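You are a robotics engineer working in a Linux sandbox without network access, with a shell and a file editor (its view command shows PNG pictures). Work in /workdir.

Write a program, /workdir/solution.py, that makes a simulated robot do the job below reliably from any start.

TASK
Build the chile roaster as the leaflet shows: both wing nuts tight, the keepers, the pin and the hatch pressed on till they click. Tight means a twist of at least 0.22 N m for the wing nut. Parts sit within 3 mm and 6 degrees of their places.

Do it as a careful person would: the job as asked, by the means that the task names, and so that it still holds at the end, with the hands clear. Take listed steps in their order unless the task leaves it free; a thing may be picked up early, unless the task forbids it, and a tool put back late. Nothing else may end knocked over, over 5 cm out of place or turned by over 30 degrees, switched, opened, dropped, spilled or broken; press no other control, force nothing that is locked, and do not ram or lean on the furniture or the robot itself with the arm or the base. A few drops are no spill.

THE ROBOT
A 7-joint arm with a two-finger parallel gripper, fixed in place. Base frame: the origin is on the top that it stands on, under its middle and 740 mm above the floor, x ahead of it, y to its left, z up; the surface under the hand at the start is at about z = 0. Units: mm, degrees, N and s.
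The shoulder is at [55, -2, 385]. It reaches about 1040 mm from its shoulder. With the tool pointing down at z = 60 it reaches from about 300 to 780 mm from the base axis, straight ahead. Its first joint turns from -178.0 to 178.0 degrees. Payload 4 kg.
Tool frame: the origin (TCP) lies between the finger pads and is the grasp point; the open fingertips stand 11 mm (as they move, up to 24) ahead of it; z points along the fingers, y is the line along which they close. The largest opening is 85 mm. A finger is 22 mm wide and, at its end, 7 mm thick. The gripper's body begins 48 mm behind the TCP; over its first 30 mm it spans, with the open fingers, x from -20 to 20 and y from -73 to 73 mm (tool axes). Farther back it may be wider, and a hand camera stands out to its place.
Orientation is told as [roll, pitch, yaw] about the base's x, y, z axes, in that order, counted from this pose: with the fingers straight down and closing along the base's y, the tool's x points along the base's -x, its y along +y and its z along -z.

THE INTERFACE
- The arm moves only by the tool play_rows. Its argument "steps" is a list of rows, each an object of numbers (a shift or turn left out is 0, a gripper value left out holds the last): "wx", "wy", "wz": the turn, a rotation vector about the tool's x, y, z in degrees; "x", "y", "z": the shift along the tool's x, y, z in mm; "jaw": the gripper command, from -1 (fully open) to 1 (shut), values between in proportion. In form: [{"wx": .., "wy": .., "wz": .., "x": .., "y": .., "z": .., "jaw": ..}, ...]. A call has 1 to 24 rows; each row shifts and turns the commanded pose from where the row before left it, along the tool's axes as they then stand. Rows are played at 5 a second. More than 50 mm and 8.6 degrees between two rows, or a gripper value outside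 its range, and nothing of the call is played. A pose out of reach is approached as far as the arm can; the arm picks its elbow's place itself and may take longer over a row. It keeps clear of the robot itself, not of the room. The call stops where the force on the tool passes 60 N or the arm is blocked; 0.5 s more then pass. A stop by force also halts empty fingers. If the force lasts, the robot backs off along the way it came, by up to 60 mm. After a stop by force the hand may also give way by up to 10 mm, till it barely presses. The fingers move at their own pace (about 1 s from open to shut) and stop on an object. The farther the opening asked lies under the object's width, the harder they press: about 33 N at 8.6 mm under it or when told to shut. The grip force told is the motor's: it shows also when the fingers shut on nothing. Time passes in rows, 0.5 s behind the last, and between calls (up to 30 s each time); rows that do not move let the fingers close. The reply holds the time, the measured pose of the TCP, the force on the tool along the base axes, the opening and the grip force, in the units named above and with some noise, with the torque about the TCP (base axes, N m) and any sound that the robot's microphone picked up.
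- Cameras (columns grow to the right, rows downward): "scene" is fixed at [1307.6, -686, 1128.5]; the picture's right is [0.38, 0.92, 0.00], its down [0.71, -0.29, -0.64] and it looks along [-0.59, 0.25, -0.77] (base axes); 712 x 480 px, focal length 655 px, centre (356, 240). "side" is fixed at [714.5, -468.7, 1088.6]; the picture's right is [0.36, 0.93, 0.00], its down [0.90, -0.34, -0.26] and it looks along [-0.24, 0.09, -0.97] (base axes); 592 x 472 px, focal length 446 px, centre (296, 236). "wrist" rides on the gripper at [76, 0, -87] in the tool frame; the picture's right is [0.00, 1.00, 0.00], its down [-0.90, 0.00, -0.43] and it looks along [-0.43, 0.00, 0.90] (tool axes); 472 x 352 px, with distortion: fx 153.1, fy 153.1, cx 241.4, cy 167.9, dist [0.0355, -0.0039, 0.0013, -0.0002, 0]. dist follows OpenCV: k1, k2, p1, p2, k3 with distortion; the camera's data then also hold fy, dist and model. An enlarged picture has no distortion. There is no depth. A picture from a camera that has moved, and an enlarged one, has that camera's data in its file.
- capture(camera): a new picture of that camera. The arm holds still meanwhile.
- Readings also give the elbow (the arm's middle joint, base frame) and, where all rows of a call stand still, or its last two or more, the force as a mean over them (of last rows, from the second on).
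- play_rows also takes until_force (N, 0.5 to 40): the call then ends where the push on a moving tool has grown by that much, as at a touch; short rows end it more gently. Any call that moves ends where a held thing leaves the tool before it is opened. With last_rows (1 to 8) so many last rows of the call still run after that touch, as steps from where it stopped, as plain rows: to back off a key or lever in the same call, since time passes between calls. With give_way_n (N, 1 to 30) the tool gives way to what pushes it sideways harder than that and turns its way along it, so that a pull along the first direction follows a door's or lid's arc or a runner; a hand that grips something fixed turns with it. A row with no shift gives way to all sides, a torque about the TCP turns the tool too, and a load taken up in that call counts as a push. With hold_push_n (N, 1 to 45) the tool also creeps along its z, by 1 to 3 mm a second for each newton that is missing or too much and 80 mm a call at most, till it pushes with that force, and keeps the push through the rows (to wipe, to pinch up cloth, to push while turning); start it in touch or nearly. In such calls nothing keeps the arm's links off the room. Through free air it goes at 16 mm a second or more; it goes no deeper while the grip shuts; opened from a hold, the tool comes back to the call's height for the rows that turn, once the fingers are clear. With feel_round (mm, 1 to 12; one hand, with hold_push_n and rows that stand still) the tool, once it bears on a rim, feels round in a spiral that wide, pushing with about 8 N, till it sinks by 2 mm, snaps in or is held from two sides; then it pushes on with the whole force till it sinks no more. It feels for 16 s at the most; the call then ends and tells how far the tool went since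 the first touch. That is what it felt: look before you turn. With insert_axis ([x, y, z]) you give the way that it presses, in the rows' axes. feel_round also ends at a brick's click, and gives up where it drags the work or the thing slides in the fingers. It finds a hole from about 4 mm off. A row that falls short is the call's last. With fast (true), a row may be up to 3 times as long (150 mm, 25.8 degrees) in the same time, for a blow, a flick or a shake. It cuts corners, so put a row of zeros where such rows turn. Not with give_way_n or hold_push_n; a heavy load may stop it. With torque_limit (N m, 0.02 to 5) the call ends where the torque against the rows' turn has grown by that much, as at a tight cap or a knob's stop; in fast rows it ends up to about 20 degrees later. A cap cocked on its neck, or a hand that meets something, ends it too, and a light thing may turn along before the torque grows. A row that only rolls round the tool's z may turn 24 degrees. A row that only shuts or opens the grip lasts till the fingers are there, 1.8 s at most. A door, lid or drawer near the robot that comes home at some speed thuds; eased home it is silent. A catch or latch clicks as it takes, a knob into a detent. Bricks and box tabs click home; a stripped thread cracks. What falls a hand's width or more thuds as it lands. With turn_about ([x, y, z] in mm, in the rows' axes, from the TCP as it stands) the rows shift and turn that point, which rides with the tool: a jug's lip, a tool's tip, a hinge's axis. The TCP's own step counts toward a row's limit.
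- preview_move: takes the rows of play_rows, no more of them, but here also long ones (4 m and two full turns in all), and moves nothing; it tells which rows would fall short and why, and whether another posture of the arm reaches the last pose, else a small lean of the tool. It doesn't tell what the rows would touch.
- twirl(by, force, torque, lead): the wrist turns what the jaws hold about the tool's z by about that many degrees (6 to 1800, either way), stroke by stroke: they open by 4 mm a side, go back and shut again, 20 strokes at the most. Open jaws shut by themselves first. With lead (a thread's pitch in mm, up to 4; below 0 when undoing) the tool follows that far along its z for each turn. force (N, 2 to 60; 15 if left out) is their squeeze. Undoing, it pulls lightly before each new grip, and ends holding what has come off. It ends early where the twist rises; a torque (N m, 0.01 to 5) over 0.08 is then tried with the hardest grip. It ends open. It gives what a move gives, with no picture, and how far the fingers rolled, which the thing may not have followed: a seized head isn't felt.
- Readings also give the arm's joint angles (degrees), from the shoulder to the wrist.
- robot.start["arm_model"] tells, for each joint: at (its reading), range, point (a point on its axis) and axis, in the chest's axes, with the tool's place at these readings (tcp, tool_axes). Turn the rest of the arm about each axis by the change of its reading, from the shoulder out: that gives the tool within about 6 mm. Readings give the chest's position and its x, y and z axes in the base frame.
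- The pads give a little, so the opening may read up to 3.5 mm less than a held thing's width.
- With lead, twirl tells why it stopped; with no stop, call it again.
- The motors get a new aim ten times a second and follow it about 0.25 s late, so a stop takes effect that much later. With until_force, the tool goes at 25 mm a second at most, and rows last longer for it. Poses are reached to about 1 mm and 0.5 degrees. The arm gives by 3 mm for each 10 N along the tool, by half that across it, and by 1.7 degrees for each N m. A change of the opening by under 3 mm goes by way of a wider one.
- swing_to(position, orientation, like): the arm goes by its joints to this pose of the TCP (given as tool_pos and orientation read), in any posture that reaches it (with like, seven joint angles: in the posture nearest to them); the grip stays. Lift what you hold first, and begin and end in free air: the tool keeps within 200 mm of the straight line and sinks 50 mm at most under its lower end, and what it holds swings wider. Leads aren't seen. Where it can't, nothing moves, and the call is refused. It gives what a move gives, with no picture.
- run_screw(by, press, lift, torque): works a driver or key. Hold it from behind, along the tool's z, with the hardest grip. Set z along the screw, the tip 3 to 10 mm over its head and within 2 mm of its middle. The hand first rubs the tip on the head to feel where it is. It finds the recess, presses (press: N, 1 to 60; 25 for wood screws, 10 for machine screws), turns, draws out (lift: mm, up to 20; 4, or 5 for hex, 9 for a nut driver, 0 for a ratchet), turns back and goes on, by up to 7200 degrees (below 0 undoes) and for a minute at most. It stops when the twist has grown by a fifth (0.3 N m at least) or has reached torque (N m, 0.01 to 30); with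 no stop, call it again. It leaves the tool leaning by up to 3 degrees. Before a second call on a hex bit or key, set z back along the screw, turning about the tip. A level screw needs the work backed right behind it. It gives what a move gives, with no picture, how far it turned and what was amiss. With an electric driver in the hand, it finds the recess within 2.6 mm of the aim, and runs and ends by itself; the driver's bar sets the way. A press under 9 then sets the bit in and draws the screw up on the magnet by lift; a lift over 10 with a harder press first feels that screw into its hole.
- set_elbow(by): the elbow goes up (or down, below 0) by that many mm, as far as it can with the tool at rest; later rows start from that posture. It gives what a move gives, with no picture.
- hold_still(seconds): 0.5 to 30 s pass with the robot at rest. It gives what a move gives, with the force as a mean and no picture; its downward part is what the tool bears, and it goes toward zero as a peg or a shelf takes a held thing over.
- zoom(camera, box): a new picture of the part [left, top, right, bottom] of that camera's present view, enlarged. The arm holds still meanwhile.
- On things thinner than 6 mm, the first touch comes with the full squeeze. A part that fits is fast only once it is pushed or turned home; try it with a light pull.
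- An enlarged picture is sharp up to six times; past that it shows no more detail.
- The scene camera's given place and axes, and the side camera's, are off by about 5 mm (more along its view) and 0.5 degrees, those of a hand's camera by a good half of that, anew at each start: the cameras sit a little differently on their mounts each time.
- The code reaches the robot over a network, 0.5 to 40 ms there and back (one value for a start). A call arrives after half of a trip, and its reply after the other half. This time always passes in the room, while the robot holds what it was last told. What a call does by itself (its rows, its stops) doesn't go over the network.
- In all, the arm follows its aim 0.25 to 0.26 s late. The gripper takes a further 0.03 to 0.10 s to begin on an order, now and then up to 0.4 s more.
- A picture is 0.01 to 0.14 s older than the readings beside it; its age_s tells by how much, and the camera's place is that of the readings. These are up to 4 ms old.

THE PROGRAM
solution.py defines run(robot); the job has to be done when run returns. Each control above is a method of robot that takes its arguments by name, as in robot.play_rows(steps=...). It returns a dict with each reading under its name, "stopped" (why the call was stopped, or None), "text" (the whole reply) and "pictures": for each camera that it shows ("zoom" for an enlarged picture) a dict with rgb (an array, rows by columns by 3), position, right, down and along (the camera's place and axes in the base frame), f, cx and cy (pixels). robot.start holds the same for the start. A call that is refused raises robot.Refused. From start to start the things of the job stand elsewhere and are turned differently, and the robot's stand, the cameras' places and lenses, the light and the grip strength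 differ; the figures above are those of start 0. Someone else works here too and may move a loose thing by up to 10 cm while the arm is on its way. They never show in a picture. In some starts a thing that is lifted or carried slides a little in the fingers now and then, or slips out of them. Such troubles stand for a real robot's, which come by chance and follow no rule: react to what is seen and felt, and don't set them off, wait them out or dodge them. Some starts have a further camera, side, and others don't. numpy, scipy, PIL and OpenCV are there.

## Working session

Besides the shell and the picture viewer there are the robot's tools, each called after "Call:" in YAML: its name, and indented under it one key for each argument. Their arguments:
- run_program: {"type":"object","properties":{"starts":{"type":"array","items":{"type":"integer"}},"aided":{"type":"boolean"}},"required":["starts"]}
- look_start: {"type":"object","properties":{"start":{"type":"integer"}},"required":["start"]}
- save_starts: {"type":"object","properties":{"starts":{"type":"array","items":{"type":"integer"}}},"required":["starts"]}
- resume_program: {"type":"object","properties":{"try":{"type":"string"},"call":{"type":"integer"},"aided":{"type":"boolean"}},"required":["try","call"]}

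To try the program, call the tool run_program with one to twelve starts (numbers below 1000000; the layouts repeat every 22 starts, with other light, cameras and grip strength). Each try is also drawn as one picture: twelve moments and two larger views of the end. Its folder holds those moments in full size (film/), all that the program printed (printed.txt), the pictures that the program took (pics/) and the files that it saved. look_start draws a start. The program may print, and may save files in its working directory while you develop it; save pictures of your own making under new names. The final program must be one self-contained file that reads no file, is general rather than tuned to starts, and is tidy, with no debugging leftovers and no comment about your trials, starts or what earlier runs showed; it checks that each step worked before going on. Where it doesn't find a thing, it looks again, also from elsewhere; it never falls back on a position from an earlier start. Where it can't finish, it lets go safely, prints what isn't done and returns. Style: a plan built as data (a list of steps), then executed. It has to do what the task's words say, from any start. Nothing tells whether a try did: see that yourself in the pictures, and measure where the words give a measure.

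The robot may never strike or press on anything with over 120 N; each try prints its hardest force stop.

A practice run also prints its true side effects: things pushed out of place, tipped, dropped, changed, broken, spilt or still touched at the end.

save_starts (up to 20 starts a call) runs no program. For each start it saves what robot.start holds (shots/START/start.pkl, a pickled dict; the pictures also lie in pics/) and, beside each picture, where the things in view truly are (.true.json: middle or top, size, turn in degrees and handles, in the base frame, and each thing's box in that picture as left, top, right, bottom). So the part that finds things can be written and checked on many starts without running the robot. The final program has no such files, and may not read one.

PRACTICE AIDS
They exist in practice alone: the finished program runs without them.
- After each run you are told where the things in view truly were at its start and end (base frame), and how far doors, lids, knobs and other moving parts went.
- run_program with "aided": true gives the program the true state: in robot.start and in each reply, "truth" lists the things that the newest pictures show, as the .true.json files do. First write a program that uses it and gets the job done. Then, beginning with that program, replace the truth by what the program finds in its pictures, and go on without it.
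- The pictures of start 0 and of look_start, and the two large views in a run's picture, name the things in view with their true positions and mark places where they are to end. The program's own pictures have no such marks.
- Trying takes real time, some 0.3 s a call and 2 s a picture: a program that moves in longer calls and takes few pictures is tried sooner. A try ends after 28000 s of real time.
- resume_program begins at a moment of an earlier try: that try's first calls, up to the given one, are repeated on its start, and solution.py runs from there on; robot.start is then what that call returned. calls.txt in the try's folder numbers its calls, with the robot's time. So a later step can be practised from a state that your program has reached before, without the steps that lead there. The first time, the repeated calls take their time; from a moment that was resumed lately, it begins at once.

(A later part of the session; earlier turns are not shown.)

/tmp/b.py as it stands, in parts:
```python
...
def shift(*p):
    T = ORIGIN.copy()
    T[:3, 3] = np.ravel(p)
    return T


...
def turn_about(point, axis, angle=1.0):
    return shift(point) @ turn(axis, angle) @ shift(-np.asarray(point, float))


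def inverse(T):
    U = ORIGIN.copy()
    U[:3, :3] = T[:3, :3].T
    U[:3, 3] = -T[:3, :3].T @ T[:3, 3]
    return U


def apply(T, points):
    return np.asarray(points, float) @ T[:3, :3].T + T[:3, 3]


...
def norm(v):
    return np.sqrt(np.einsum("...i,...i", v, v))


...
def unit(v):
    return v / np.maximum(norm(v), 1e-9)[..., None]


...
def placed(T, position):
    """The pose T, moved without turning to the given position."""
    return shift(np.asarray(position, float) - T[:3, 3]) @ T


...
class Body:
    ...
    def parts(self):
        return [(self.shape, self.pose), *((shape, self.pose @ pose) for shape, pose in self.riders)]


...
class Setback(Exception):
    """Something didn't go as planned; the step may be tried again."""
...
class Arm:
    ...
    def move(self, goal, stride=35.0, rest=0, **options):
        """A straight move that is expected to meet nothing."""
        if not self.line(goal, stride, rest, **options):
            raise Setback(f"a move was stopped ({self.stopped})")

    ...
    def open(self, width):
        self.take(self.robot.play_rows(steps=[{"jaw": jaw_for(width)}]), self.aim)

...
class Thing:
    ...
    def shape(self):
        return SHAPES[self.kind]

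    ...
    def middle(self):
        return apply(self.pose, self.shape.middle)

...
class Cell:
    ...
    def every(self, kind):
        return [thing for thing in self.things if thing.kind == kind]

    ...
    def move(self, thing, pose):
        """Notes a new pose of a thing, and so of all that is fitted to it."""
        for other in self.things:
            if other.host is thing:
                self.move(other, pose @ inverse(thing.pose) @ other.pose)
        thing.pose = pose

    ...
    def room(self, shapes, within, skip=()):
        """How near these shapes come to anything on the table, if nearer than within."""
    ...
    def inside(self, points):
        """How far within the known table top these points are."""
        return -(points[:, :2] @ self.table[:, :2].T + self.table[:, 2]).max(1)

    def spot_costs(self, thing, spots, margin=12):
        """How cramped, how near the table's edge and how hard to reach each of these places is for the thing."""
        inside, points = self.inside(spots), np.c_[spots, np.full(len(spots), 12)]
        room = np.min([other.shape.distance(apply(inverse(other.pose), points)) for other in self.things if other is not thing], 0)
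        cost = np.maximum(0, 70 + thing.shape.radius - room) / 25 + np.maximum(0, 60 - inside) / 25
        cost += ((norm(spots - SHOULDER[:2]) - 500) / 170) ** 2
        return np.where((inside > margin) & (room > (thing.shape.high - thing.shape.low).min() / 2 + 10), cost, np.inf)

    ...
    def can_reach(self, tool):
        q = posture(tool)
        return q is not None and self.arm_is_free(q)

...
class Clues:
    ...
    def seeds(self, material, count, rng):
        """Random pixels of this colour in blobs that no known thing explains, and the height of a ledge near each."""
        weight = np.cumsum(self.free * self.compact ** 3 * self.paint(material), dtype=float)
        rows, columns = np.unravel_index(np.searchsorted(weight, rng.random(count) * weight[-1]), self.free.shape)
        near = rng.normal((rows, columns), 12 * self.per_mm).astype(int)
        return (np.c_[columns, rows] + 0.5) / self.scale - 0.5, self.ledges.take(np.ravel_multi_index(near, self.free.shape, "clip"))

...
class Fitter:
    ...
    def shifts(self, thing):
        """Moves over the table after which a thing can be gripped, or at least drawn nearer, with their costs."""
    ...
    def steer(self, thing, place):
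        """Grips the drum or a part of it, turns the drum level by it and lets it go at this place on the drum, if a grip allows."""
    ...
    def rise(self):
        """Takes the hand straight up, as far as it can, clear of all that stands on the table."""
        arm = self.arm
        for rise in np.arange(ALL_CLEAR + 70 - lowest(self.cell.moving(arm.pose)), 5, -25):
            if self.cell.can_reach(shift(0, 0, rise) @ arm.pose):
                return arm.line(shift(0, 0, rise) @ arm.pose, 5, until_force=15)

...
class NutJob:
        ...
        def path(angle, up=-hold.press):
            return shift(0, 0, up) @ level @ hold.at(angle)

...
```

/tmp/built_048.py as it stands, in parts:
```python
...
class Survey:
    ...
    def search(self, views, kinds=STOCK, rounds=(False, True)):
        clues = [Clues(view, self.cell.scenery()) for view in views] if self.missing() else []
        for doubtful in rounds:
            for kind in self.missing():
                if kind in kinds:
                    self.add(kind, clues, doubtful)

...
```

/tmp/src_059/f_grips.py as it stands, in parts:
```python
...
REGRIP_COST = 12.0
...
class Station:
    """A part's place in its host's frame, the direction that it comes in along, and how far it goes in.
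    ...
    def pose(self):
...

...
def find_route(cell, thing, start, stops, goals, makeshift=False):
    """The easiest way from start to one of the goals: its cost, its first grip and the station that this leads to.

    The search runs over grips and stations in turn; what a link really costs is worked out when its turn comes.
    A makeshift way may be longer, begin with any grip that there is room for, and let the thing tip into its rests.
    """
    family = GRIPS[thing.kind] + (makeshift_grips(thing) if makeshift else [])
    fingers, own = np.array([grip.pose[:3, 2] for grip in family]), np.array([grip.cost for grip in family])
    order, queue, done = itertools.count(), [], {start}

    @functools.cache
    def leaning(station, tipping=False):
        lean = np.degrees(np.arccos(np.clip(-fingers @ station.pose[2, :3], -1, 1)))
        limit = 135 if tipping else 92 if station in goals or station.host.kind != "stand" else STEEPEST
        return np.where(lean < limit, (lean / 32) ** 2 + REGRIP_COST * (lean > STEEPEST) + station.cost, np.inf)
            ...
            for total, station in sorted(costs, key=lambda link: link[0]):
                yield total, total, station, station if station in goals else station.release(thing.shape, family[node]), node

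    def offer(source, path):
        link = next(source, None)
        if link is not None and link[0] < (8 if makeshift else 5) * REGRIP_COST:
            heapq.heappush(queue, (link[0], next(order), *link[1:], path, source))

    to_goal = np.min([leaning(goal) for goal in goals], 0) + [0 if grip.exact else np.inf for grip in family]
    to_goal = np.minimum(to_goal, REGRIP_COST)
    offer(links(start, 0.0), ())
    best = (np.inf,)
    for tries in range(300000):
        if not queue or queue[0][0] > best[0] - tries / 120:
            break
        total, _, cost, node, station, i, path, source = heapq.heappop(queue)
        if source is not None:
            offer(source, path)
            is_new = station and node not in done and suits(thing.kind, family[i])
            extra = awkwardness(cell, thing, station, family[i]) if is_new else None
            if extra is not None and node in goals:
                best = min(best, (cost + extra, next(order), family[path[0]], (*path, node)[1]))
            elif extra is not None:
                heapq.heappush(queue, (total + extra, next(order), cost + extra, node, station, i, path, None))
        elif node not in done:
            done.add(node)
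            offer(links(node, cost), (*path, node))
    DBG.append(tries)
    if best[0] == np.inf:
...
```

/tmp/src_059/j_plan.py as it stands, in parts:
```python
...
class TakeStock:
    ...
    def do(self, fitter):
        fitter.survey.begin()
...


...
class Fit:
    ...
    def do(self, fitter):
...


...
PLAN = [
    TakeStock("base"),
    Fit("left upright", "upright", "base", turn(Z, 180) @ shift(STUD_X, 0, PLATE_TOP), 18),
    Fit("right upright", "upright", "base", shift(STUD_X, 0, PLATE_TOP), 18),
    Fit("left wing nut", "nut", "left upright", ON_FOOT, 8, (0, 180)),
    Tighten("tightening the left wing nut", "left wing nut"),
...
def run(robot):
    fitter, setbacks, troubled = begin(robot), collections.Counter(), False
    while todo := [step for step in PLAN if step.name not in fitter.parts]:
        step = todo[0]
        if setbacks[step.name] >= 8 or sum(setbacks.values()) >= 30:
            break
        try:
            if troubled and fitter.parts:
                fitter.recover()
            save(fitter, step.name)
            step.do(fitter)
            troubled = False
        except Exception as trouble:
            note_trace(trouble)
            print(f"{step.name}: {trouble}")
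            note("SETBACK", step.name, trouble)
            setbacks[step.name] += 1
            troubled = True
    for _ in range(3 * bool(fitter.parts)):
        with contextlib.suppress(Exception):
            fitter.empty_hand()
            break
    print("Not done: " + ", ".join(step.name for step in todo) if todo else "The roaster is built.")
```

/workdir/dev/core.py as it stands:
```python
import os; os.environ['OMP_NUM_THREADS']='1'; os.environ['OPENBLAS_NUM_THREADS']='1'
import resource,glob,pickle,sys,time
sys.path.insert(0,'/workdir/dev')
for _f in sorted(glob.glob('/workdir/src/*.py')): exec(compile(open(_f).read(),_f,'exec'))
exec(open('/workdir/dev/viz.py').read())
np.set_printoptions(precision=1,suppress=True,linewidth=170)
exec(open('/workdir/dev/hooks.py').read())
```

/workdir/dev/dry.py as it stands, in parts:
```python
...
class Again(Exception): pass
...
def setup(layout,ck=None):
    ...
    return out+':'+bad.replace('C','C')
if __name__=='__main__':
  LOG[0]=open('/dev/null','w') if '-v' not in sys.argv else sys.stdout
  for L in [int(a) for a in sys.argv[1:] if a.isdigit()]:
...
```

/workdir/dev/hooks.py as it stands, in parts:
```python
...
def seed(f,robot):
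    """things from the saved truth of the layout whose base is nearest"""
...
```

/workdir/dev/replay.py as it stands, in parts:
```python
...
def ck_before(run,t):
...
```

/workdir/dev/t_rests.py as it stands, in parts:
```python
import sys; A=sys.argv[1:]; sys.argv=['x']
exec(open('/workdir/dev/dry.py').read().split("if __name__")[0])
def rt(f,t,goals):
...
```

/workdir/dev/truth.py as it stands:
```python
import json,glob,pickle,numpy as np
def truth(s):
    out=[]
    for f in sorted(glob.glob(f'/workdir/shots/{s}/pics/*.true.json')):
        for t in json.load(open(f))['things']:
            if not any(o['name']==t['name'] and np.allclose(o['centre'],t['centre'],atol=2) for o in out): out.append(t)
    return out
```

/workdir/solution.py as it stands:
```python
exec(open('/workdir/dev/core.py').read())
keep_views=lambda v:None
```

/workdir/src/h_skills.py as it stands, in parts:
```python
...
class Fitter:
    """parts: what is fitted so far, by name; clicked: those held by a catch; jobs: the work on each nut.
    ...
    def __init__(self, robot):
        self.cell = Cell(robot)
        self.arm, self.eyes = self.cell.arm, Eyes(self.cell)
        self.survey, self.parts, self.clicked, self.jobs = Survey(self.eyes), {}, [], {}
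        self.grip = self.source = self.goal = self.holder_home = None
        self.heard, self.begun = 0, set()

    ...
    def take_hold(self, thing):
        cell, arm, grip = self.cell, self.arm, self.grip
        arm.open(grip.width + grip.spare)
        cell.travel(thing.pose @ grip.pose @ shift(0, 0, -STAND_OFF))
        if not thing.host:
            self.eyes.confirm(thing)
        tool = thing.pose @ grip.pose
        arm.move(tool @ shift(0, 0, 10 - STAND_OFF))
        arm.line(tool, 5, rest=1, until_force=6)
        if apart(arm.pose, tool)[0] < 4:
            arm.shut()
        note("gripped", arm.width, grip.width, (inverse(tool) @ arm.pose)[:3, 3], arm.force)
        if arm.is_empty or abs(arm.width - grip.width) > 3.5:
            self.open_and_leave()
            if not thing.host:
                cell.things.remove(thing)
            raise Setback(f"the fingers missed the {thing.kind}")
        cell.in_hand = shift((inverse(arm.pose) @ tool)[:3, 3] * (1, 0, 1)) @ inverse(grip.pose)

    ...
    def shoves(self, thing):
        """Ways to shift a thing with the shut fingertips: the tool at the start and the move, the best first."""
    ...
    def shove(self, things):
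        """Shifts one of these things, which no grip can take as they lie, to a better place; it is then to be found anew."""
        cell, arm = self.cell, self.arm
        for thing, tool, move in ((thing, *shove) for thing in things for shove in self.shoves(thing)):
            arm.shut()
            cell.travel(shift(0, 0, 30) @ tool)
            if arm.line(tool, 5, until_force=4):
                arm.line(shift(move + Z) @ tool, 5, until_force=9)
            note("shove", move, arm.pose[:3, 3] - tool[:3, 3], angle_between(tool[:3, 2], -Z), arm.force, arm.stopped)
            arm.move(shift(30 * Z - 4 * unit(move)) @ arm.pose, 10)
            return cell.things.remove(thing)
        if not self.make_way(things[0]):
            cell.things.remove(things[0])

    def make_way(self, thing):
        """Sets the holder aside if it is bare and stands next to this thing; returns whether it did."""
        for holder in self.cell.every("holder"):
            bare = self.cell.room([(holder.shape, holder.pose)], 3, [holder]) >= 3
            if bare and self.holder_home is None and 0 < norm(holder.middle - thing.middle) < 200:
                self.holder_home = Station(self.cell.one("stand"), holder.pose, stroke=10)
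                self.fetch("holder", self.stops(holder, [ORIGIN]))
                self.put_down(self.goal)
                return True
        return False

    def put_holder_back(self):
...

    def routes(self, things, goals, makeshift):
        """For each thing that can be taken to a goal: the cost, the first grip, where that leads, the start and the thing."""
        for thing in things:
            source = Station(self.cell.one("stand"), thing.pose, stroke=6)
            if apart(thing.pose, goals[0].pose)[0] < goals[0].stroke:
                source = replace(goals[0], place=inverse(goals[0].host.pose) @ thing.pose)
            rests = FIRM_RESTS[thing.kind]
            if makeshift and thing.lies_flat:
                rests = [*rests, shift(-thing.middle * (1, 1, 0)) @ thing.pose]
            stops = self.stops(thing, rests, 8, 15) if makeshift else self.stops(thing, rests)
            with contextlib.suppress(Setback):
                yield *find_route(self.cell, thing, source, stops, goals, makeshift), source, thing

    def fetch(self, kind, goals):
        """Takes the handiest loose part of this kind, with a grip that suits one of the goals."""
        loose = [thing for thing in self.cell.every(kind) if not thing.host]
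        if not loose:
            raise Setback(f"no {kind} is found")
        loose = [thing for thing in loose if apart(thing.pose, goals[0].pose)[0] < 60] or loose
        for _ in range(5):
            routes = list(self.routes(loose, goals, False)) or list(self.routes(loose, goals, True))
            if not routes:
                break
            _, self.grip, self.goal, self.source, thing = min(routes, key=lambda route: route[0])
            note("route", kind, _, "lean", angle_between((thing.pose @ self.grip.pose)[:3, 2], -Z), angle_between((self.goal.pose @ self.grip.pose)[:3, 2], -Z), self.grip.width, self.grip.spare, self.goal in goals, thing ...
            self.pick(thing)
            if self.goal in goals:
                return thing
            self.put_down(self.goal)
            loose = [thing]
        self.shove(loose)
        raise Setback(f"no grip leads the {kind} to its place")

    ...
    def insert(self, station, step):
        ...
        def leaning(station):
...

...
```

```bash
cd /workdir && cp -r src /tmp/src_061 && python - <<'E'
import sys; sys.path.insert(0,'dev'); from ed import *
sub('src/f_grips.py','''    A makeshift way may be longer, begin with any grip that there is room for, and let the thing tip into its rests.
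''','''    A makeshift way may be longer, begin with any grip that there is room for, and let the thing tip into its rests.
    With no goals, the way ends at any of the stops.
''')
sub('src/f_grips.py','''    to_goal = np.min([leaning(goal) for goal in goals], 0) + [0 if grip.exact else np.inf for grip in family]
    to_goal = np.minimum(to_goal, REGRIP_COST)
''','''    inexact = np.array([0 if grip.exact else np.inf for grip in family])
    to_goal = np.min([np.full(len(family), REGRIP_COST), *(leaning(goal) + inexact for goal in goals)], 0)
    ends = set(goals or stops)
''')
sub('src/f_grips.py',"if extra is not None and node in goals:","if extra is not None and node in ends:")
sub('src/h_skills.py','''    def routes(self, things, goals, makeshift):
        """For each thing that can be taken to a goal: the cost, the first grip, where that leads, the start and the thing."""
''','''    def routes(self, things, goals, makeshift=False, all_the_way=True):
        """For each thing that can be taken to a goal: the cost, the first grip, where that leads, the start and the thing.

        If it needn't go all the way, any better place on the table will do.
        """
''')
sub('src/h_skills.py','''            with contextlib.suppress(Setback):
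                yield *find_route(self.cell, thing, source, stops, goals, makeshift), source, thing
''','''            if not all_the_way:
                cost = self.cell.spot_costs(thing, thing.middle[None, :2])[0]
                stops = [stop for stop in self.stops(thing, rests) if stop.cost < cost - 1]
            with contextlib.suppress(Setback):
                yield *find_route(self.cell, thing, source, stops, goals * all_the_way, makeshift), source, thing
''')
sub('src/h_skills.py','''            routes = list(self.routes(loose, goals, False)) or list(self.routes(loose, goals, True))
''','''            routes = (list(self.routes(loose, goals)) or list(self.routes(loose, goals, makeshift=True))
                      or list(self.routes(loose, goals, makeshift=True, all_the_way=False)))
''')
sub('src/h_skills.py','''        """Shifts one of these things, which no grip can take as they lie, to a better place; it is then to be found anew."""
        cell, arm = self.cell, self.arm
''','''        """Shifts one of these things, which no grip can take as they lie, to a better place; it is then to be found anew.

        The holder is set aside instead if that was begun before, or if shifting doesn't help.
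        """
        cell, arm = self.cell, self.arm
        self.shoved[things[0].kind] += 1
        if (self.holder_home or self.shoved[things[0].kind] > 3) and self.make_way(things[0]):
            return None
''')
sub('src/h_skills.py','''            if bare and self.holder_home is None and 0 < norm(holder.middle - thing.middle) < 200:
                self.holder_home = Station(self.cell.one("stand"), holder.pose, stroke=10)
                self.fetch("holder", self.stops(holder, [ORIGIN]))
''','''            stops = [stop for stop in self.stops(holder, [ORIGIN]) if norm(stop.pose[:3, 3] - thing.middle) > 230]
            if bare and stops and 0 < norm(holder.middle - thing.middle) < 200:
                self.holder_home = self.holder_home or Station(self.cell.one("stand"), holder.pose, stroke=10)
                self.fetch("holder", stops)
''')
sub('src/h_skills.py',"self.heard, self.begun = 0, set()","self.heard, self.begun, self.shoved = 0, set(), collections.Counter()")
sub('src/h_skills.py','''            return cell.things.remove(thing)
        if not self.make_way''','''            cell.things.remove(thing)
            return
        if not self.make_way''')
sub('src/h_skills.py','''self.make_way(things[0]):
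            return None
''','''self.make_way(things[0]):
            return
''')
sub('src/j_plan.py',">= 8 or sum(setbacks.values()) >= 30",">= 12 or sum(setbacks.values()) >= 40")
E
cat > /tmp/t7.py <<'E'
exec(open('dev/dry.py').read().split("if __name__")[0])
exec(open('dev/replay.py').read())
np.set_printoptions(precision=1,suppress=True,linewidth=150)
LOG[0]=open('/dev/null','w')
def go(run,t,name):
    r,f=setup(5,ck_before(run,t)); c=f.cell; st=[s for s in PLAN if s.name==name][0]; t0=time.time()
    if '242' in run and t>1170: f.holder_home=Station(c.one('stand'),shift(22,2,0)@c.one('holder').pose,stroke=10)
    def shove2(ts):
        r.stop_at=0; r.target=list(ts); n=len(c.things); s=[(t,next(f.shoves(t),None)) for t in ts]; Fitter.shove(f,ts)
        if len(c.things)==n: r.routes.append('holder'); raise Again()
        s=[x for x in s if x[1] is not None]
        if not s: return c.things.append(ts[0])
        t,(tool,mv)=s[0]; t.pose=shift(mv-12*unit(mv))@t.pose; c.things.append(t); r.routes.append(f'shove{mv[:2]}'); raise Again()
    f.shove=shove2
    for _ in range(7):
        try: st.do(f); break
        except Again: pass
        except Setback as e: r.routes.append(str(e)); break
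    f.put_holder_back()
    print(run,t,r.routes,r.warn,round(time.time()-t0),flush=True)
for a in eval(sys.argv[1]): go(*a)
E
python /tmp/t7.py "[('061_start244',1270,'linch pin'),('059_start221',1099,'flame spreader'),('061_start108',1740,'linch pin'),('061_start108',1770,'linch pin')]" & python /tmp/t7.py "[('061_start242',t,'right keeper') for t in (1165,1190,1230,1350,1380)]"; wait
```

```text
061_start242 1165 ['15>15', 'holder', 'shove[-83.6  99.6]', '30>30', '15>15'] set() 16
061_start244 1270 ['0>0', '60>30', '60>30'] {':rolljump'} 24
061_start242 1190 ['15>15', 'holder', 'shove[-83.6  99.6]', '30>30', '15>15'] set() 13
059_start221 1099 ['shove[-69.3 -40. ]', '30>30', '0>0'] set() 6
061_start108 1740 ['shove[-128.    22.6]', '15>15', '60>30'] set() 8
061_start242 1230 ['15>15', 'holder', 'shove[-83.6  99.6]', '30>30', '0>0', '15>15'] set() 11
061_start108 1770 ['shove[-112.6   65. ]', '45>45'] set() 7
061_start242 1350 ['15>15', 'holder', 'shove[-44.5 122.2]', '45>45', '0>0', '15>15'] {':elbow'} 11
061_start242 1380 ['15>15', 'holder', '45>45', '0>0', '15>15'] {':elbow'} 5
```

```bash
cd /workdir && cat > dev/fuzz.py <<'E'
exec(open('dev/dry.py').read().split("if __name__")[0])
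np.set_printoptions(precision=0,suppress=True,linewidth=150)
LOG[0]=open('/dev/null','w') if '-v' not in sys.argv else sys.stdout
def go(seed):
    L=seed%22; rng=np.random.default_rng(seed); random.seed(seed); r,f=setup(L); c=f.cell; out=[]
    def shove2(ts):
        r.stop_at=0; r.target=list(ts); n=len(c.things); s=[(t,next(f.shoves(t),None)) for t in ts]; Fitter.shove(f,ts)
        if len(c.things)==n: r.routes.append('holder'); raise Again()
        s=[x for x in s if x[1] is not None]
        if not s: return c.things.append(ts[0])
        t,(tool,mv)=s[0]; t.pose=shift(mv-10*unit(mv))@t.pose; c.things.append(t); r.routes.append(f'shove{mv[:2]}'); raise Again()
    f.shove=shove2
    def nudge(t,R,A):
        for _ in range(30):
            v=rng.normal(size=2); v=v/norm(v)*R*rng.uniform(.2,1)
            P=shift(*v,0)@turn_about(t.middle,Z,rng.uniform(-A,A))@t.pose
            skip=[x for x in c.things if x.host and x.kind!='stand'] if t.kind=='base' else [t]
            if c.room([(t.shape,P)],1,skip)>0.3 and c.inside(apply(P,t.shape.middle)[None,:2])[0]>-25: return c.move(t,P)
    for st in PLAN[1:]:
        r.step=st.name.replace(' ','_'); r.routes=[]; t1=time.time()
        try:
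            if isinstance(st,Tighten):
                f.parts[st.name]=f.parts[st.nut]; f.parts[st.nut].pose=f.parts[st.nut].pose@shift(0,0,-6); f.rise(); nudge(c.one('base'),25,6)
            elif isinstance(st,Touch):
                t=f.parts[st.part]; r.target=[t]; r.stop_at=f.grip.width; pl=inverse(t.host.pose)@t.pose; out+=['nosteer']*(not f.steer(t,pl)); t.pose=t.host.pose@pl
            elif isinstance(st,TidyUp): st.do(f)
            elif isinstance(st,Fit):
                for t in c.every(st.kind):
                    if not t.host and t.lies_flat and rng.random()<.7: nudge(t,100,30)
                for _ in range(8):
                    with contextlib.suppress(Again): st.do(f); break
                else: raise Setback('shoves')
                if len(r.routes)>4: out.append(st.kind+':'+','.join(r.routes))
        except Setback as e:
            out.append(f'[{st.name}: {e} {r.routes} {[t.middle for t in c.every(getattr(st,"kind","")) if not t.host]}]')
            if '-v' in sys.argv: traceback.print_exc(); return r,f,st
            if isinstance(st,Fit):
                t=c.held or [t for t in c.every(st.kind) if not t.host][0]; c.held=None
                t.host=f.parts[st.host]; t.pose=t.host.pose@st.place; f.parts[st.name]=t
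    print(seed,'L',L,*out,*[w for w in r.warn if 'touch' in w],flush=True)
if __name__=='__main__':
    for s in range(*map(int,sys.argv[1:4])): go(s)
E
(timeout 420 python dev/fuzz.py 0 200 2 > /tmp/f1.txt 2>&1 & timeout 420 python dev/fuzz.py 1 200 2 > /tmp/f2.txt 2>&1; wait); cat /tmp/f1.txt /tmp/f2.txt | wc -l; cat /tmp/f1.txt /tmp/f2.txt | awk 'NF>3' | cut -c1-330
```

```text
85
0 L 0 keeper:15>15,holder,shove[-113.  -65.],30>30,0>0
26 L 4 right_upright:move/pick:touch
50 L 6 [right wing nut: no grip leads the nut to its place [] [array([525., 106.,  11.])]]
7 L 7 hatch:move/glide:touch
21 L 21 [right wing nut: no grip leads the nut to its place [] [array([215., -10.,  11.])]]
31 L 9 [crank: no grip leads the crank to its place [] [array([-74., 241.,  35.])]]
71 L 5 hatch:move/glide:touch
93 L 5 hatch:move/glide:touch
```

```bash
cd /workdir && cat > /tmp/t8.py <<'E'
import sys; seeds=list(map(int,sys.argv[1:])); sys.argv.append('-v')
exec(open('dev/fuzz.py').read().rsplit("if __name__",1)[0])
LOG[0]=open('/tmp/fl_%d.txt'%seeds[0],'w')
for s in seeds:
    x=go(s)
    if not x: continue
    r,f,st=x; c=f.cell; th=[t for t in c.every(st.kind) if not t.host][0]
    print(s,th.kind,th.middle,'near',[(t.kind,round(gap(th.shape,th.pose,t.shape,t.pose,80))) for t in c.things if t is not th and gap(th.shape,th.pose,t.shape,t.pose,80)<80],'shifts',len(list(f.shifts(th))),'reach down',c.can_reach(placed(DOWN,th.middle)))
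E
python /tmp/t8.py 50 21 31 2>/dev/null & python /tmp/t8.py 7 71 2>/dev/null; wait; grep -B3 -A1 TOUCH /tmp/fl_7.txt | cut -c1-160
```

```text
7 L 7 hatch:move/glide:touch
71 L 5 hatch:move/glide:touch
50 nut [525. 106.  11.] near [('leaflet', 29)] shifts 17 reach down False
21 nut [215. -10.  11.] near [('stand', 73), ('leaflet', 60), ('drum', 19)] shifts 34 reach down False
31 crank [-74. 241.  35.] near [('stand', 1), ('holder', 1), ('pin', 3)] shifts 2 reach down True
388   way 175 1 2 [8 17 -6 130 31 29 96] [-37 40 0 88 -19 53 -78]
401 gripped 20 20 [0 -0 0] [0 0 0]
402 hover (0.77 0.68 0.6)
402 TOUCH move/glide 0.11 ((base 3 0.11))
402 TOUCH move/glide 0.13 ((base 3 0.13))
406   way 135 4 2 [-40 46 0 81 -19 55 -76] [-1 23 -0 117 20 31 122]
--
335   way 175 1 2 [50 21 -0 124 -0 14 0] [28 43 0 81 0 56 -120]
346 gripped 20 20 [0 0 0] [0 0 0]
347 hover (0.83 0.75 0.66)
347 TOUCH move/glide 0.17 ((base 3 0.17))
351   way 135 4 2 [24 44 -1 86 1 50 -116] [48 37 -0 88 -0 55 96]
```

```bash
cd /workdir && python dev/build.py && cp solution.py /tmp/built_062.py && cp -r src /tmp/src_062 && python - <<'E'
import ast,re
t=open('/workdir/solution.py').read(); tree=ast.parse(t)
names={n.id for n in ast.walk(tree) if isinstance(n,ast.Name) and isinstance(n.ctx,ast.Load)}|{n.attr for n in ast.walk(tree) if isinstance(n,ast.Attribute)}
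defs=[n.name for n in ast.walk(tree) if isinstance(n,(ast.FunctionDef,ast.ClassDef))]+[x.id for n in tree.body if isinstance(n,ast.Assign) for tg in n.targets for x in ast.walk(tg) if isinstance(x,ast.Name)]+[(a.asname or a.name) for n in tree.body if isinstance(n,(ast.Import,ast.ImportFrom)) for a in n.names]
print('unused',[d for d in defs if d not in names and not d.startswith('__')])
print([l for l in t.splitlines() if re.search(r'start \d|layout|trial|debug|TODO|truth',l,re.I)])
ns={}; exec(compile(t,'s','exec'),ns); print('ok',len(ns['PLAN']))
E
diff /tmp/built_048.py solution.py | grep -c '^>'; free -m; ps aux --sort=-rss | head -4 | cut -c1-150
```

```text
2672 lines; longest 140
unused ['FORK_TOP']
['        trials = moves(noise[:, :3] * np.clip(600 / shape.radius, 3, 14), middles + noise[:, 3:] * (3 + shape.radius / 20)) @ parents', '        trials[:, 2, 3] -= np.minimum(0, floors(trials)) * free', '        scores = likeness(clues, trials).reshape(len(poses), children) * np.where(loose, 0.85, 1)[:, None]', '        poses, loose = trials[best * children + scores[best].argmax(1)], loose[best]', '    while todo := [step for step in PLAN if step.name not in fitter.parts]:', '        step = todo[0]', '    print("Not done: " + ", ".join(step.name for step in todo) if todo else "The roaster is built.")']
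ok 19
102
               total        used        free      shared  buff/cache   available
Mem:            3984         429        3373          13         450        3554
Swap:              0           0           0
USER       PID %CPU %MEM    VSZ   RSS TTY      STAT START   TIME COMMAND
root         1  0.7  0.3  65680 13268 ?        S<Ll 12:34   2:04 /process_api --firecracker-init --addr 0.0.0.0:2024 --max-ws-buffer-size 32768 --bloc
agent     1730  0.0  0.1   5864  4832 ?        Ss   12:37   0:00 bash /dev/fd/3
```

```bash
cd /workdir && grep -n "FORK_TOP" src/*.py dev/dry.py dev/hooks.py
```

```text
src/b_models.py:12:FORK_TOP = 126.0
```

```bash
cd /workdir && sed -i '/^FORK_TOP = 126.0$/d' src/b_models.py && sed -n 5,18p src/b_models.py && python dev/build.py && cp solution.py /tmp/built_062.py
```

```text
# ----------------------------------------------------------------------------

PLATE_TOP = 14.0     # upper face of the base
STUD_X = 126.0       # studs, from the middle of the base
STUD_TOP = 31.5
FOOT_TOP = 19.0      # upper face of an upright's foot on the base
FORK_X = 93.0
KEEPER_Z = 120.0     # lower face of a keeper on its fork
AXLE_Z = 110.0
HUB_X = 105.0        # inner face of the crank's hub on the axle
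HOLE_X = 129.2       # the pin's hole in the axle
AXLE_END = 139.0


2671 lines; longest 140
```

Call:
run_program:
  starts: [264,265,266,270,271,273,275,277,280,130]

```text
start 264: the program ran to its end; ended at 1599 s after 1089 calls; force stops 0; side effects: none; picture: runs/062_start264/film.png
truly, at the start (base frame, mm): roaster base middle [460.0, -285.0, 19.0], turned 0.0 degrees; roaster upright middle [697.0, -395.0, 56.0], turned 167.0 degrees; roaster upright middle [304.0, -410.0, 56.0], turned 93.0 degrees; flame spreader middle [198.0, -271.0, 8.0], turned 1.0 degrees; mesh drum middle [770.0, -159.0, 46.0], turned 13.0 degrees; crank middle [593.0, -447.0, 35.0], turned -37.0 degrees; wing nut middle [445.0, -89.0, 11.0], turned 143.0 degrees; axle keeper middle [897.0, -348.0, 9.0], turned -70.0 degrees; wing nut middle [219.0, -348.0, 11.0], turned -169.0 degrees; axle keeper middle [120.0, -374.0, 9.0], turned -82.0 degrees; drum hatch middle [284.0, -131.0, 15.0], turned -4.0 degrees; linch pin middle [721.0, -237.0, 19.0], turned -150.0 degrees
truly, at the end (base frame, mm): roaster base middle [429.0, -298.0, 19.0], turned 1.0 degrees; roaster upright middle [547.0, -295.0, 70.0], turned 1.0 degrees; roaster upright middle [311.0, -301.0, 70.0], turned -179.0 degrees; flame spreader middle [429.0, -297.0, 22.0], turned 1.0 degrees; mesh drum middle [446.0, -297.0, 110.0], turned 2.0 degrees; crank middle [564.0, -292.0, 84.0], turned 2.0 degrees; wing nut middle [303.0, -300.0, 30.0], turned -28.0 degrees; axle keeper middle [522.0, -296.0, 129.0], turned -179.0 degrees; wing nut middle [555.0, -295.0, 30.0], turned 145.0 degrees; axle keeper middle [336.0, -300.0, 129.0], turned 1.0 degrees; drum hatch middle [429.0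, -301.0, 165.0], turned -178.0 degrees; linch pin middle [558.0, -295.0, 119.0], turned 72.0 degrees; crank holder middle [805.0, -342.0, 46.0], turned 0.0 degrees
The left wing nut took a twist of 0.40 N m.
The right wing nut took a twist of 0.41 N m.
right keeper: no grip leads the keeper to its place
right keeper: no grip leads the keeper to its place
The roaster is built.

start 265: the program ran to its end; ended at 1509 s after 996 calls; force stops 0; side effects: none; picture: runs/062_start265/film.png
truly, at the start (base frame, mm): roaster base middle [484.0, 278.0, 19.0], turned 10.0 degrees; roaster upright middle [-22.0, 427.0, 56.0], turned -172.0 degrees; roaster upright middle [452.0, 464.0, 56.0], turned -27.0 degrees; flame spreader middle [771.0, 443.0, 8.0], turned 147.0 degrees; mesh drum middle [145.0, 292.0, 46.0], turned -178.0 degrees; crank middle [293.0, 458.0, 35.0], turned -115.0 degrees; wing nut middle [402.0, 558.0, 11.0], turned 78.0 degrees; axle keeper middle [363.0, 493.0, 9.0], turned 133.0 degrees; wing nut middle [174.0, 416.0, 11.0], turned -49.0 degrees; axle keeper middle [571.0, 449.0, 9.0], turned -44.0 degrees; drum hatch middle [725.0, 265.0, 15.0], turned 115.0 degrees; linch pin middle [335.0, 517.0, 19.0], turned 116.0 degrees; chile roaster leaflet middle [453.0, 34.0, 133.0], turned 176.0 degrees
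truly, at the end (base frame, mm): roaster base middle [481.0, 257.0, 19.0], turned 18.0 degrees; roaster upright middle [369.0, 221.0, 70.0], turned -162.0 degrees; roaster upright middle [593.0, 293.0, 70.0], turned 18.0 degrees; flame spreader middle [482.0, 257.0, 22.0], turned -162.0 degrees; mesh drum middle [464.0, 251.0, 110.0], turned -162.0 degrees; crank middle [352.0, 215.0, 84.0], turned -161.0 degrees; wing nut middle [601.0, 295.0, 30.0], turned -12.0 degrees; axle keeper middle [393.0, 228.0, 129.0], turned 18.0 degrees; wing nut middle [361.0, 219.0, 30.0], turned 169.0 degrees; axle keeper middle [569.0, 285.0, 129.0], turned 18.0 degrees; drum hatch middle [481.0, 256.0, 166.0], turned 18.0 degrees; linch pin middle [359.0, 216.0, 119.0], turned 158.0 degrees; chile roaster leaflet middle [453.0, 34.0, 133.0], turned 176.0 degrees
The left wing nut took a twist of 0.37 N m.
The right wing nut took a twist of 0.35 N m.
flame spreader: no grip leads the spreader to its place
The roaster is built.

start 266: the simulator could not run this start; take another

start 270: the program ran to its end; ended at 1438 s after 995 calls; force stops 0; side effects: none; picture: runs/062_start270/film.png
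truly, at the start (base frame, mm): roaster base middle [466.0, 406.0, 19.0], turned -175.0 degrees; roaster upright middle [223.0, 534.0, 56.0], turned 105.0 degrees; roaster upright middle [725.0, 466.0, 56.0], turned -81.0 degrees; flame spreader middle [730.0, 365.0, 8.0], turned 178.0 degrees; mesh drum middle [117.0, 289.0, 46.0], turned -171.0 degrees; crank middle [153.0, 418.0, 35.0], turned -7.0 degrees; wing nut middle [449.0, 227.0, 11.0], turned 42.0 degrees; axle keeper middle [-51.0, 530.0, 9.0], turned -48.0 degrees; wing nut middle [519.0, 269.0, 11.0], turned 115.0 degrees; axle keeper middle [526.0, 535.0, 9.0], turned -175.0 degrees; drum hatch middle [744.0, 258.0, 15.0], turned -78.0 degrees; linch pin middle [343.0, 538.0, 19.0], turned -11.0 degrees; chile roaster leaflet middle [422.0, 41.0, 133.0], turned -168.0 degrees
truly, at the end (base frame, mm): roaster base middle [461.0, 394.0, 19.0], turned -174.0 degrees; roaster upright middle [578.0, 406.0, 70.0], turned 6.0 degrees; roaster upright middle [344.0, 382.0, 70.0], turned -174.0 degrees; flame spreader middle [461.0, 394.0, 22.0], turned -174.0 degrees; mesh drum middle [444.0, 392.0, 110.0], turned -174.0 degrees; crank middle [328.0, 380.0, 84.0], turned -174.0 degrees; wing nut middle [335.0, 381.0, 30.0], turned -22.0 degrees; axle keeper middle [369.0, 384.0, 129.0], turned -174.0 degrees; wing nut middle [586.0, 407.0, 30.0], turned 160.0 degrees; axle keeper middle [553.0, 404.0, 129.0], turned -174.0 degrees; drum hatch middle [462.0, 393.0, 166.0], turned 6.0 degrees; linch pin middle [333.0, 380.0, 119.0], turned -161.0 degrees; chile roaster leaflet middle [422.0, 41.0, 133.0], turned -168.0 degrees; crank holder middle [105.0, 485.0, 46.0], turned 153.0 degrees
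The left wing nut took a twist of 0.36 N m.
The right wing nut took a twist of 0.33 N m.
right keeper: a move was stopped (stopped in row 5: the held thing left the tool; the commanded pose is now the measured one)
The roaster is built.

start 271: the program ran to its end; ended at 1270 s after 849 calls; force stops 0; side effects: none; picture: runs/062_start271/film.png
truly, at the start (base frame, mm): roaster base middle [513.0, -39.0, 19.0], turned 135.0 degrees; roaster upright middle [487.0, 209.0, 56.0], turned 9.0 degrees; roaster upright middle [665.0, -29.0, 56.0], turned -133.0 degrees; flame spreader middle [613.0, -318.0, 8.0], turned -130.0 degrees; mesh drum middle [208.0, 106.0, 46.0], turned 126.0 degrees; crank middle [423.0, 208.0, 10.0], turned -69.0 degrees; wing nut middle [617.0, 59.0, 11.0], turned -52.0 degrees; axle keeper middle [324.0, -51.0, 9.0], turned -119.0 degrees; wing nut middle [361.0, -143.0, 11.0], turned -170.0 degrees; axle keeper middle [829.0, -240.0, 9.0], turned 43.0 degrees; drum hatch middle [471.0, -202.0, 15.0], turned 49.0 degrees; linch pin middle [366.0, 292.0, 19.0], turned 83.0 degrees; crank holder middle [313.0, 206.0, 46.0], turned 159.0 degrees
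truly, at the end (base frame, mm): roaster base middle [528.0, -34.0, 19.0], turned 138.0 degrees; roaster upright middle [440.0, 45.0, 70.0], turned 138.0 degrees; roaster upright middle [616.0, -114.0, 70.0], turned -42.0 degrees; flame spreader middle [528.0, -34.0, 22.0], turned -42.0 degrees; mesh drum middle [515.0, -23.0, 110.0], turned 138.0 degrees; crank middle [427.0, 55.0, 84.0], turned 138.0 degrees; wing nut middle [435.0, 50.0, 30.0], turned -72.0 degrees; axle keeper middle [597.0, -97.0, 129.0], turned -42.0 degrees; wing nut middle [621.0, -119.0, 30.0], turned 108.0 degrees; axle keeper middle [459.0, 28.0, 129.0], turned -42.0 degrees; drum hatch middle [529.0, -35.0, 166.0], turned -42.0 degrees; linch pin middle [432.0, 51.0, 119.0], turned 107.0 degrees; crank holder middle [313.0, 206.0, 46.0], turned 159.0 degrees; chile roaster leaflet middle [309.0, -288.0, 133.0], turned 135.0 degrees
The left wing nut took a twist of 0.35 N m.
The right wing nut took a twist of 0.37 N m.
The roaster is built.

start 273: the program ran to its end; ended at 1527 s after 962 calls; force stops 0; side effects: none; picture: runs/062_start273/film.png
truly, at the start (base frame, mm): roaster base middle [180.0, 513.0, 19.0], turned -135.0 degrees; roaster upright middle [-7.0, 364.0, 56.0], turned 102.0 degrees; roaster upright middle [389.0, 841.0, 56.0], turned 129.0 degrees; flame spreader middle [464.0, 690.0, 8.0], turned 89.0 degrees; mesh drum middle [200.0, 335.0, 46.0], turned -136.0 degrees; crank middle [-170.0, 259.0, 35.0], turned 90.0 degrees; wing nut middle [331.0, 655.0, 11.0], turned -70.0 degrees; axle keeper middle [111.0, 601.0, 9.0], turned 58.0 degrees; wing nut middle [-80.0, 476.0, 11.0], turned 163.0 degrees; axle keeper middle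 [300.0, 463.0, 9.0], turned -130.0 degrees; drum hatch middle [387.0, 514.0, 15.0], turned -134.0 degrees; linch pin middle [-96.0, 218.0, 19.0], turned -91.0 degrees; chile roaster leaflet middle [422.0, 258.0, 133.0], turned -142.0 degrees
truly, at the end (base frame, mm): roaster base middle [169.0, 513.0, 19.0], turned -130.0 degrees; roaster upright middle [245.0, 603.0, 70.0], turned 49.0 degrees; roaster upright middle [93.0, 423.0, 70.0], turned -130.0 degrees; flame spreader middle [169.0, 514.0, 22.0], turned -130.0 degrees; mesh drum middle [158.0, 500.0, 110.0], turned -130.0 degrees; crank middle [81.0, 408.0, 84.0], turned -129.0 degrees; wing nut middle [251.0, 609.0, 30.0], turned -161.0 degrees; axle keeper middle [109.0, 442.0, 129.0], turned -130.0 degrees; wing nut middle [87.0, 417.0, 30.0], turned 22.0 degrees; axle keeper middle [229.0, 584.0, 129.0], turned -130.0 degrees; drum hatch middle [169.0, 513.0, 166.0], turned 51.0 degrees; linch pin middle [86.0, 414.0, 119.0], turned 3.0 degrees; chile roaster leaflet middle [422.0, 258.0, 133.0], turned -142.0 degrees; crank holder middle [-103.0, 308.0, 46.0], turned -135.0 degrees
The left wing nut took a twist of 0.32 N m.
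The right wing nut took a twist of 0.33 N m.
The roaster is built.

start 275: the program ran to its end; ended at 1481 s after 1005 calls; force stops 0; side effects: none; picture: runs/062_start275/film.png
truly, at the start (base frame, mm): roaster base middle [386.0, 366.0, 19.0], turned 178.0 degrees; roaster upright middle [167.0, 344.0, 56.0], turned -27.0 degrees; roaster upright middle [757.0, 352.0, 56.0], turned -76.0 degrees; flame spreader middle [611.0, 226.0, 8.0], turned -16.0 degrees; mesh drum middle [252.0, 199.0, 46.0], turned 5.0 degrees; crank middle [52.0, 507.0, 10.0], turned -86.0 degrees; wing nut middle [54.0, 490.0, 11.0], turned -157.0 degrees; axle keeper middle [147.0, 489.0, 9.0], turned 106.0 degrees; wing nut middle [590.0, 441.0, 11.0], turned 94.0 degrees; axle keeper middle [415.0, 226.0, 9.0], turned -28.0 degrees; drum hatch middle [742.0, 183.0, 15.0], turned 97.0 degrees; linch pin middle [-55.0, 358.0, 19.0], turned 142.0 degrees; chile roaster leaflet middle [424.0, 15.0, 133.0], turned -179.0 degrees
truly, at the end (base frame, mm): roaster base middle [381.0, 362.0, 19.0], turned 176.0 degrees; roaster upright middle [498.0, 355.0, 70.0], turned -4.0 degrees; roaster upright middle [264.0, 371.0, 70.0], turned 176.0 degrees; flame spreader middle [382.0, 363.0, 22.0], turned -4.0 degrees; mesh drum middle [364.0, 364.0, 110.0], turned 176.0 degrees; crank middle [246.0, 369.0, 84.0], turned 179.0 degrees; wing nut middle [255.0, 371.0, 30.0], turned -34.0 degrees; axle keeper middle [473.0, 356.0, 129.0], turned -4.0 degrees; wing nut middle [507.0, 354.0, 30.0], turned 145.0 degrees; axle keeper middle [289.0, 369.0, 129.0], turned -4.0 degrees; drum hatch middle [382.0, 366.0, 165.0], turned 176.0 degrees; linch pin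 middle [253.0, 371.0, 119.0], turned -64.0 degrees; chile roaster leaflet middle [424.0, 15.0, 133.0], turned -179.0 degrees; crank holder middle [45.0, 390.0, 46.0], turned -180.0 degrees
The left wing nut took a twist of 0.37 N m.
The right wing nut took a twist of 0.39 N m.
The roaster is built.

start 277: the program ran to its end; ended at 1444 s after 983 calls; force stops 0; side effects: none; picture: runs/062_start277/film.png
truly, at the start (base frame, mm): roaster base middle [513.0, -39.0, 19.0], turned 135.0 degrees; roaster upright middle [304.0, 352.0, 56.0], turned 87.0 degrees; roaster upright middle [674.0, -196.0, 56.0], turned -24.0 degrees; flame spreader middle [775.0, -249.0, 8.0], turned 40.0 degrees; mesh drum middle [220.0, 109.0, 46.0], turned 117.0 degrees; crank middle [468.0, 274.0, 23.0], turned 94.0 degrees; wing nut middle [593.0, 90.0, 11.0], turned 9.0 degrees; axle keeper middle [363.0, 282.0, 9.0], turned 172.0 degrees; wing nut middle [580.0, -289.0, 11.0], turned 32.0 degrees; axle keeper middle [534.0, -240.0, 9.0], turned 17.0 degrees; drum hatch middle [671.0, -400.0, 15.0], turned 161.0 degrees; linch pin middle [519.0, 106.0, 19.0], turned -120.0 degrees; chile roaster leaflet middle [353.0, -364.0, 133.0], turned 132.0 degrees
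truly, at the end (base frame, mm): roaster base middle [529.0, -40.0, 19.0], turned 140.0 degrees; roaster upright middle [619.0, -116.0, 70.0], turned -40.0 degrees; roaster upright middle [438.0, 36.0, 70.0], turned 140.0 degrees; flame spreader middle [529.0, -40.0, 22.0], turned -40.0 degrees; mesh drum middle [515.0, -28.0, 110.0], turned 140.0 degrees; crank middle [425.0, 48.0, 84.0], turned 140.0 degrees; wing nut middle [433.0, 41.0, 30.0], turned -66.0 degrees; axle keeper middle [457.0, 20.0, 129.0], turned 140.0 degrees; wing nut middle [625.0, -121.0, 30.0], turned 109.0 degrees; axle keeper middle [600.0, -100.0, 129.0], turned -40.0 degrees; drum hatch middle [528.0, -40.0, 166.0], turned 140.0 degrees; linch pin middle [429.0, 43.0, 119.0], turned 74.0 degrees; crank holder middle [386.0, 192.0, 46.0], turned 121.0 degrees; chile roaster leaflet middle [353.0, -364.0, 133.0], turned 132.0 degrees
left wing nut: a swing was stopped (the held thing left the tool; the commanded pose is now the measured one)
The left wing nut took a twist of 0.37 N m.
The right wing nut took a twist of 0.33 N m.
The roaster is built.

start 280: the program ran to its end; ended at 1717 s after 1186 calls; force stops 0; side effects: none; picture: runs/062_start280/film.png
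truly, at the start (base frame, mm): roaster base middle [501.0, 385.0, 19.0], turned -180.0 degrees; roaster upright middle [253.0, 491.0, 56.0], turned 88.0 degrees; roaster upright middle [583.0, 253.0, 56.0], turned -116.0 degrees; flame spreader middle [722.0, 284.0, 8.0], turned 85.0 degrees; mesh drum middle [199.0, 263.0, 46.0], turned -176.0 degrees; crank middle [164.0, 492.0, 19.0], turned -64.0 degrees; wing nut middle [371.0, 277.0, 11.0], turned 172.0 degrees; axle keeper middle [384.0, 498.0, 9.0], turned 74.0 degrees; wing nut middle [661.0, 529.0, 11.0], turned 17.0 degrees; axle keeper middle [469.0, 515.0, 9.0], turned 57.0 degrees; drum hatch middle [798.0, 454.0, 15.0], turned -43.0 degrees; linch pin middle [38.0, 380.0, 19.0], turned -121.0 degrees; chile roaster leaflet middle [486.0, 28.0, 133.0], turned 174.0 degrees
truly, at the end (base frame, mm): roaster base middle [486.0, 378.0, 19.0], turned -180.0 degrees; roaster upright middle [604.0, 378.0, 70.0], turned 0.0 degrees; roaster upright middle [368.0, 377.0, 70.0], turned -180.0 degrees; flame spreader middle [486.0, 378.0, 22.0], turned -180.0 degrees; mesh drum middle [470.0, 378.0, 110.0], turned 180.0 degrees; crank middle [352.0, 377.0, 84.0], turned -179.0 degrees; wing nut middle [612.0, 378.0, 30.0], turned 152.0 degrees; axle keeper middle [579.0, 378.0, 129.0], turned 0.0 degrees; wing nut middle [360.0, 377.0, 30.0], turned -31.0 degrees; axle keeper middle [393.0, 377.0, 129.0], turned 0.0 degrees; drum hatch middle [487.0, 380.0, 166.0], turned 0.0 degrees; linch pin middle [358.0, 379.0, 119.0], turned -177.0 degrees; crank holder middle [132.0, 487.0, 46.0], turned -145.0 degrees; chile roaster leaflet middle [486.0, 28.0, 133.0], turned 174.0 degrees
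The left wing nut took a twist of 0.34 N m.
The right wing nut took a twist of 0.32 N m.
flame spreader: a move was stopped (stopped in row 6: the held thing left the tool; the commanded pose is now the measured one)
flame spreader: there is no free way for the arm
The roaster is built.

start 130: the program ran to its end; ended at 1843 s after 1205 calls; force stops 0; side effects: none; picture: runs/062_start130/film.png
truly, at the start (base frame, mm): roaster base middle [432.0, -246.0, 19.0], turned -177.0 degrees; roaster upright middle [677.0, -339.0, 56.0], turned -70.0 degrees; roaster upright middle [273.0, -388.0, 56.0], turned 3.0 degrees; flame spreader middle [149.0, -222.0, 8.0], turned -1.0 degrees; mesh drum middle [768.0, -157.0, 46.0], turned 13.0 degrees; crank middle [910.0, -371.0, 35.0], turned 60.0 degrees; wing nut middle [626.0, -429.0, 11.0], turned 76.0 degrees; axle keeper middle [459.0, -376.0, 9.0], turned 95.0 degrees; wing nut middle [351.0, -107.0, 11.0], turned 142.0 degrees; axle keeper middle [110.0, -301.0, 9.0], turned 155.0 degrees; drum hatch middle [186.0, -22.0, 15.0], turned -113.0 degrees; linch pin middle [925.0, -219.0, 7.0], turned 128.0 degrees; chile roaster leaflet middle [509.0, 73.0, 133.0], turned 4.0 degrees; crank holder middle [805.0, -340.0, 46.0], turned 0.0 degrees
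truly, at the end (base frame, mm): roaster base middle [436.0, -251.0, 19.0], turned -173.0 degrees; roaster upright middle [319.0, -267.0, 70.0], turned -173.0 degrees; roaster upright middle [553.0, -236.0, 70.0], turned 8.0 degrees; flame spreader middle [436.0, -252.0, 22.0], turned -172.0 degrees; mesh drum middle [452.0, -250.0, 110.0], turned 8.0 degrees; crank middle [571.0, -234.0, 84.0], turned 8.0 degrees; wing nut middle [561.0, -235.0, 30.0], turned -24.0 degrees; axle keeper middle [344.0, -264.0, 129.0], turned 7.0 degrees; wing nut middle [311.0, -268.0, 30.0], turned -18.0 degrees; axle keeper middle [528.0, -239.0, 129.0], turned -172.0 degrees; drum hatch middle [435.0, -251.0, 166.0], turned -172.0 degrees; linch pin middle [563.0, -234.0, 119.0], turned 38.0 degrees; chile roaster leaflet middle [509.0, 73.0, 133.0], turned 4.0 degrees; crank holder middle [805.0, -340.0, 46.0], turned 0.0 degrees
The left wing nut took a twist of 0.34 N m.
The right wing nut took a twist of 0.35 N m.
crank: the crank isn't where it was
linch pin: no grip leads the pin to its place
The roaster is built.
```

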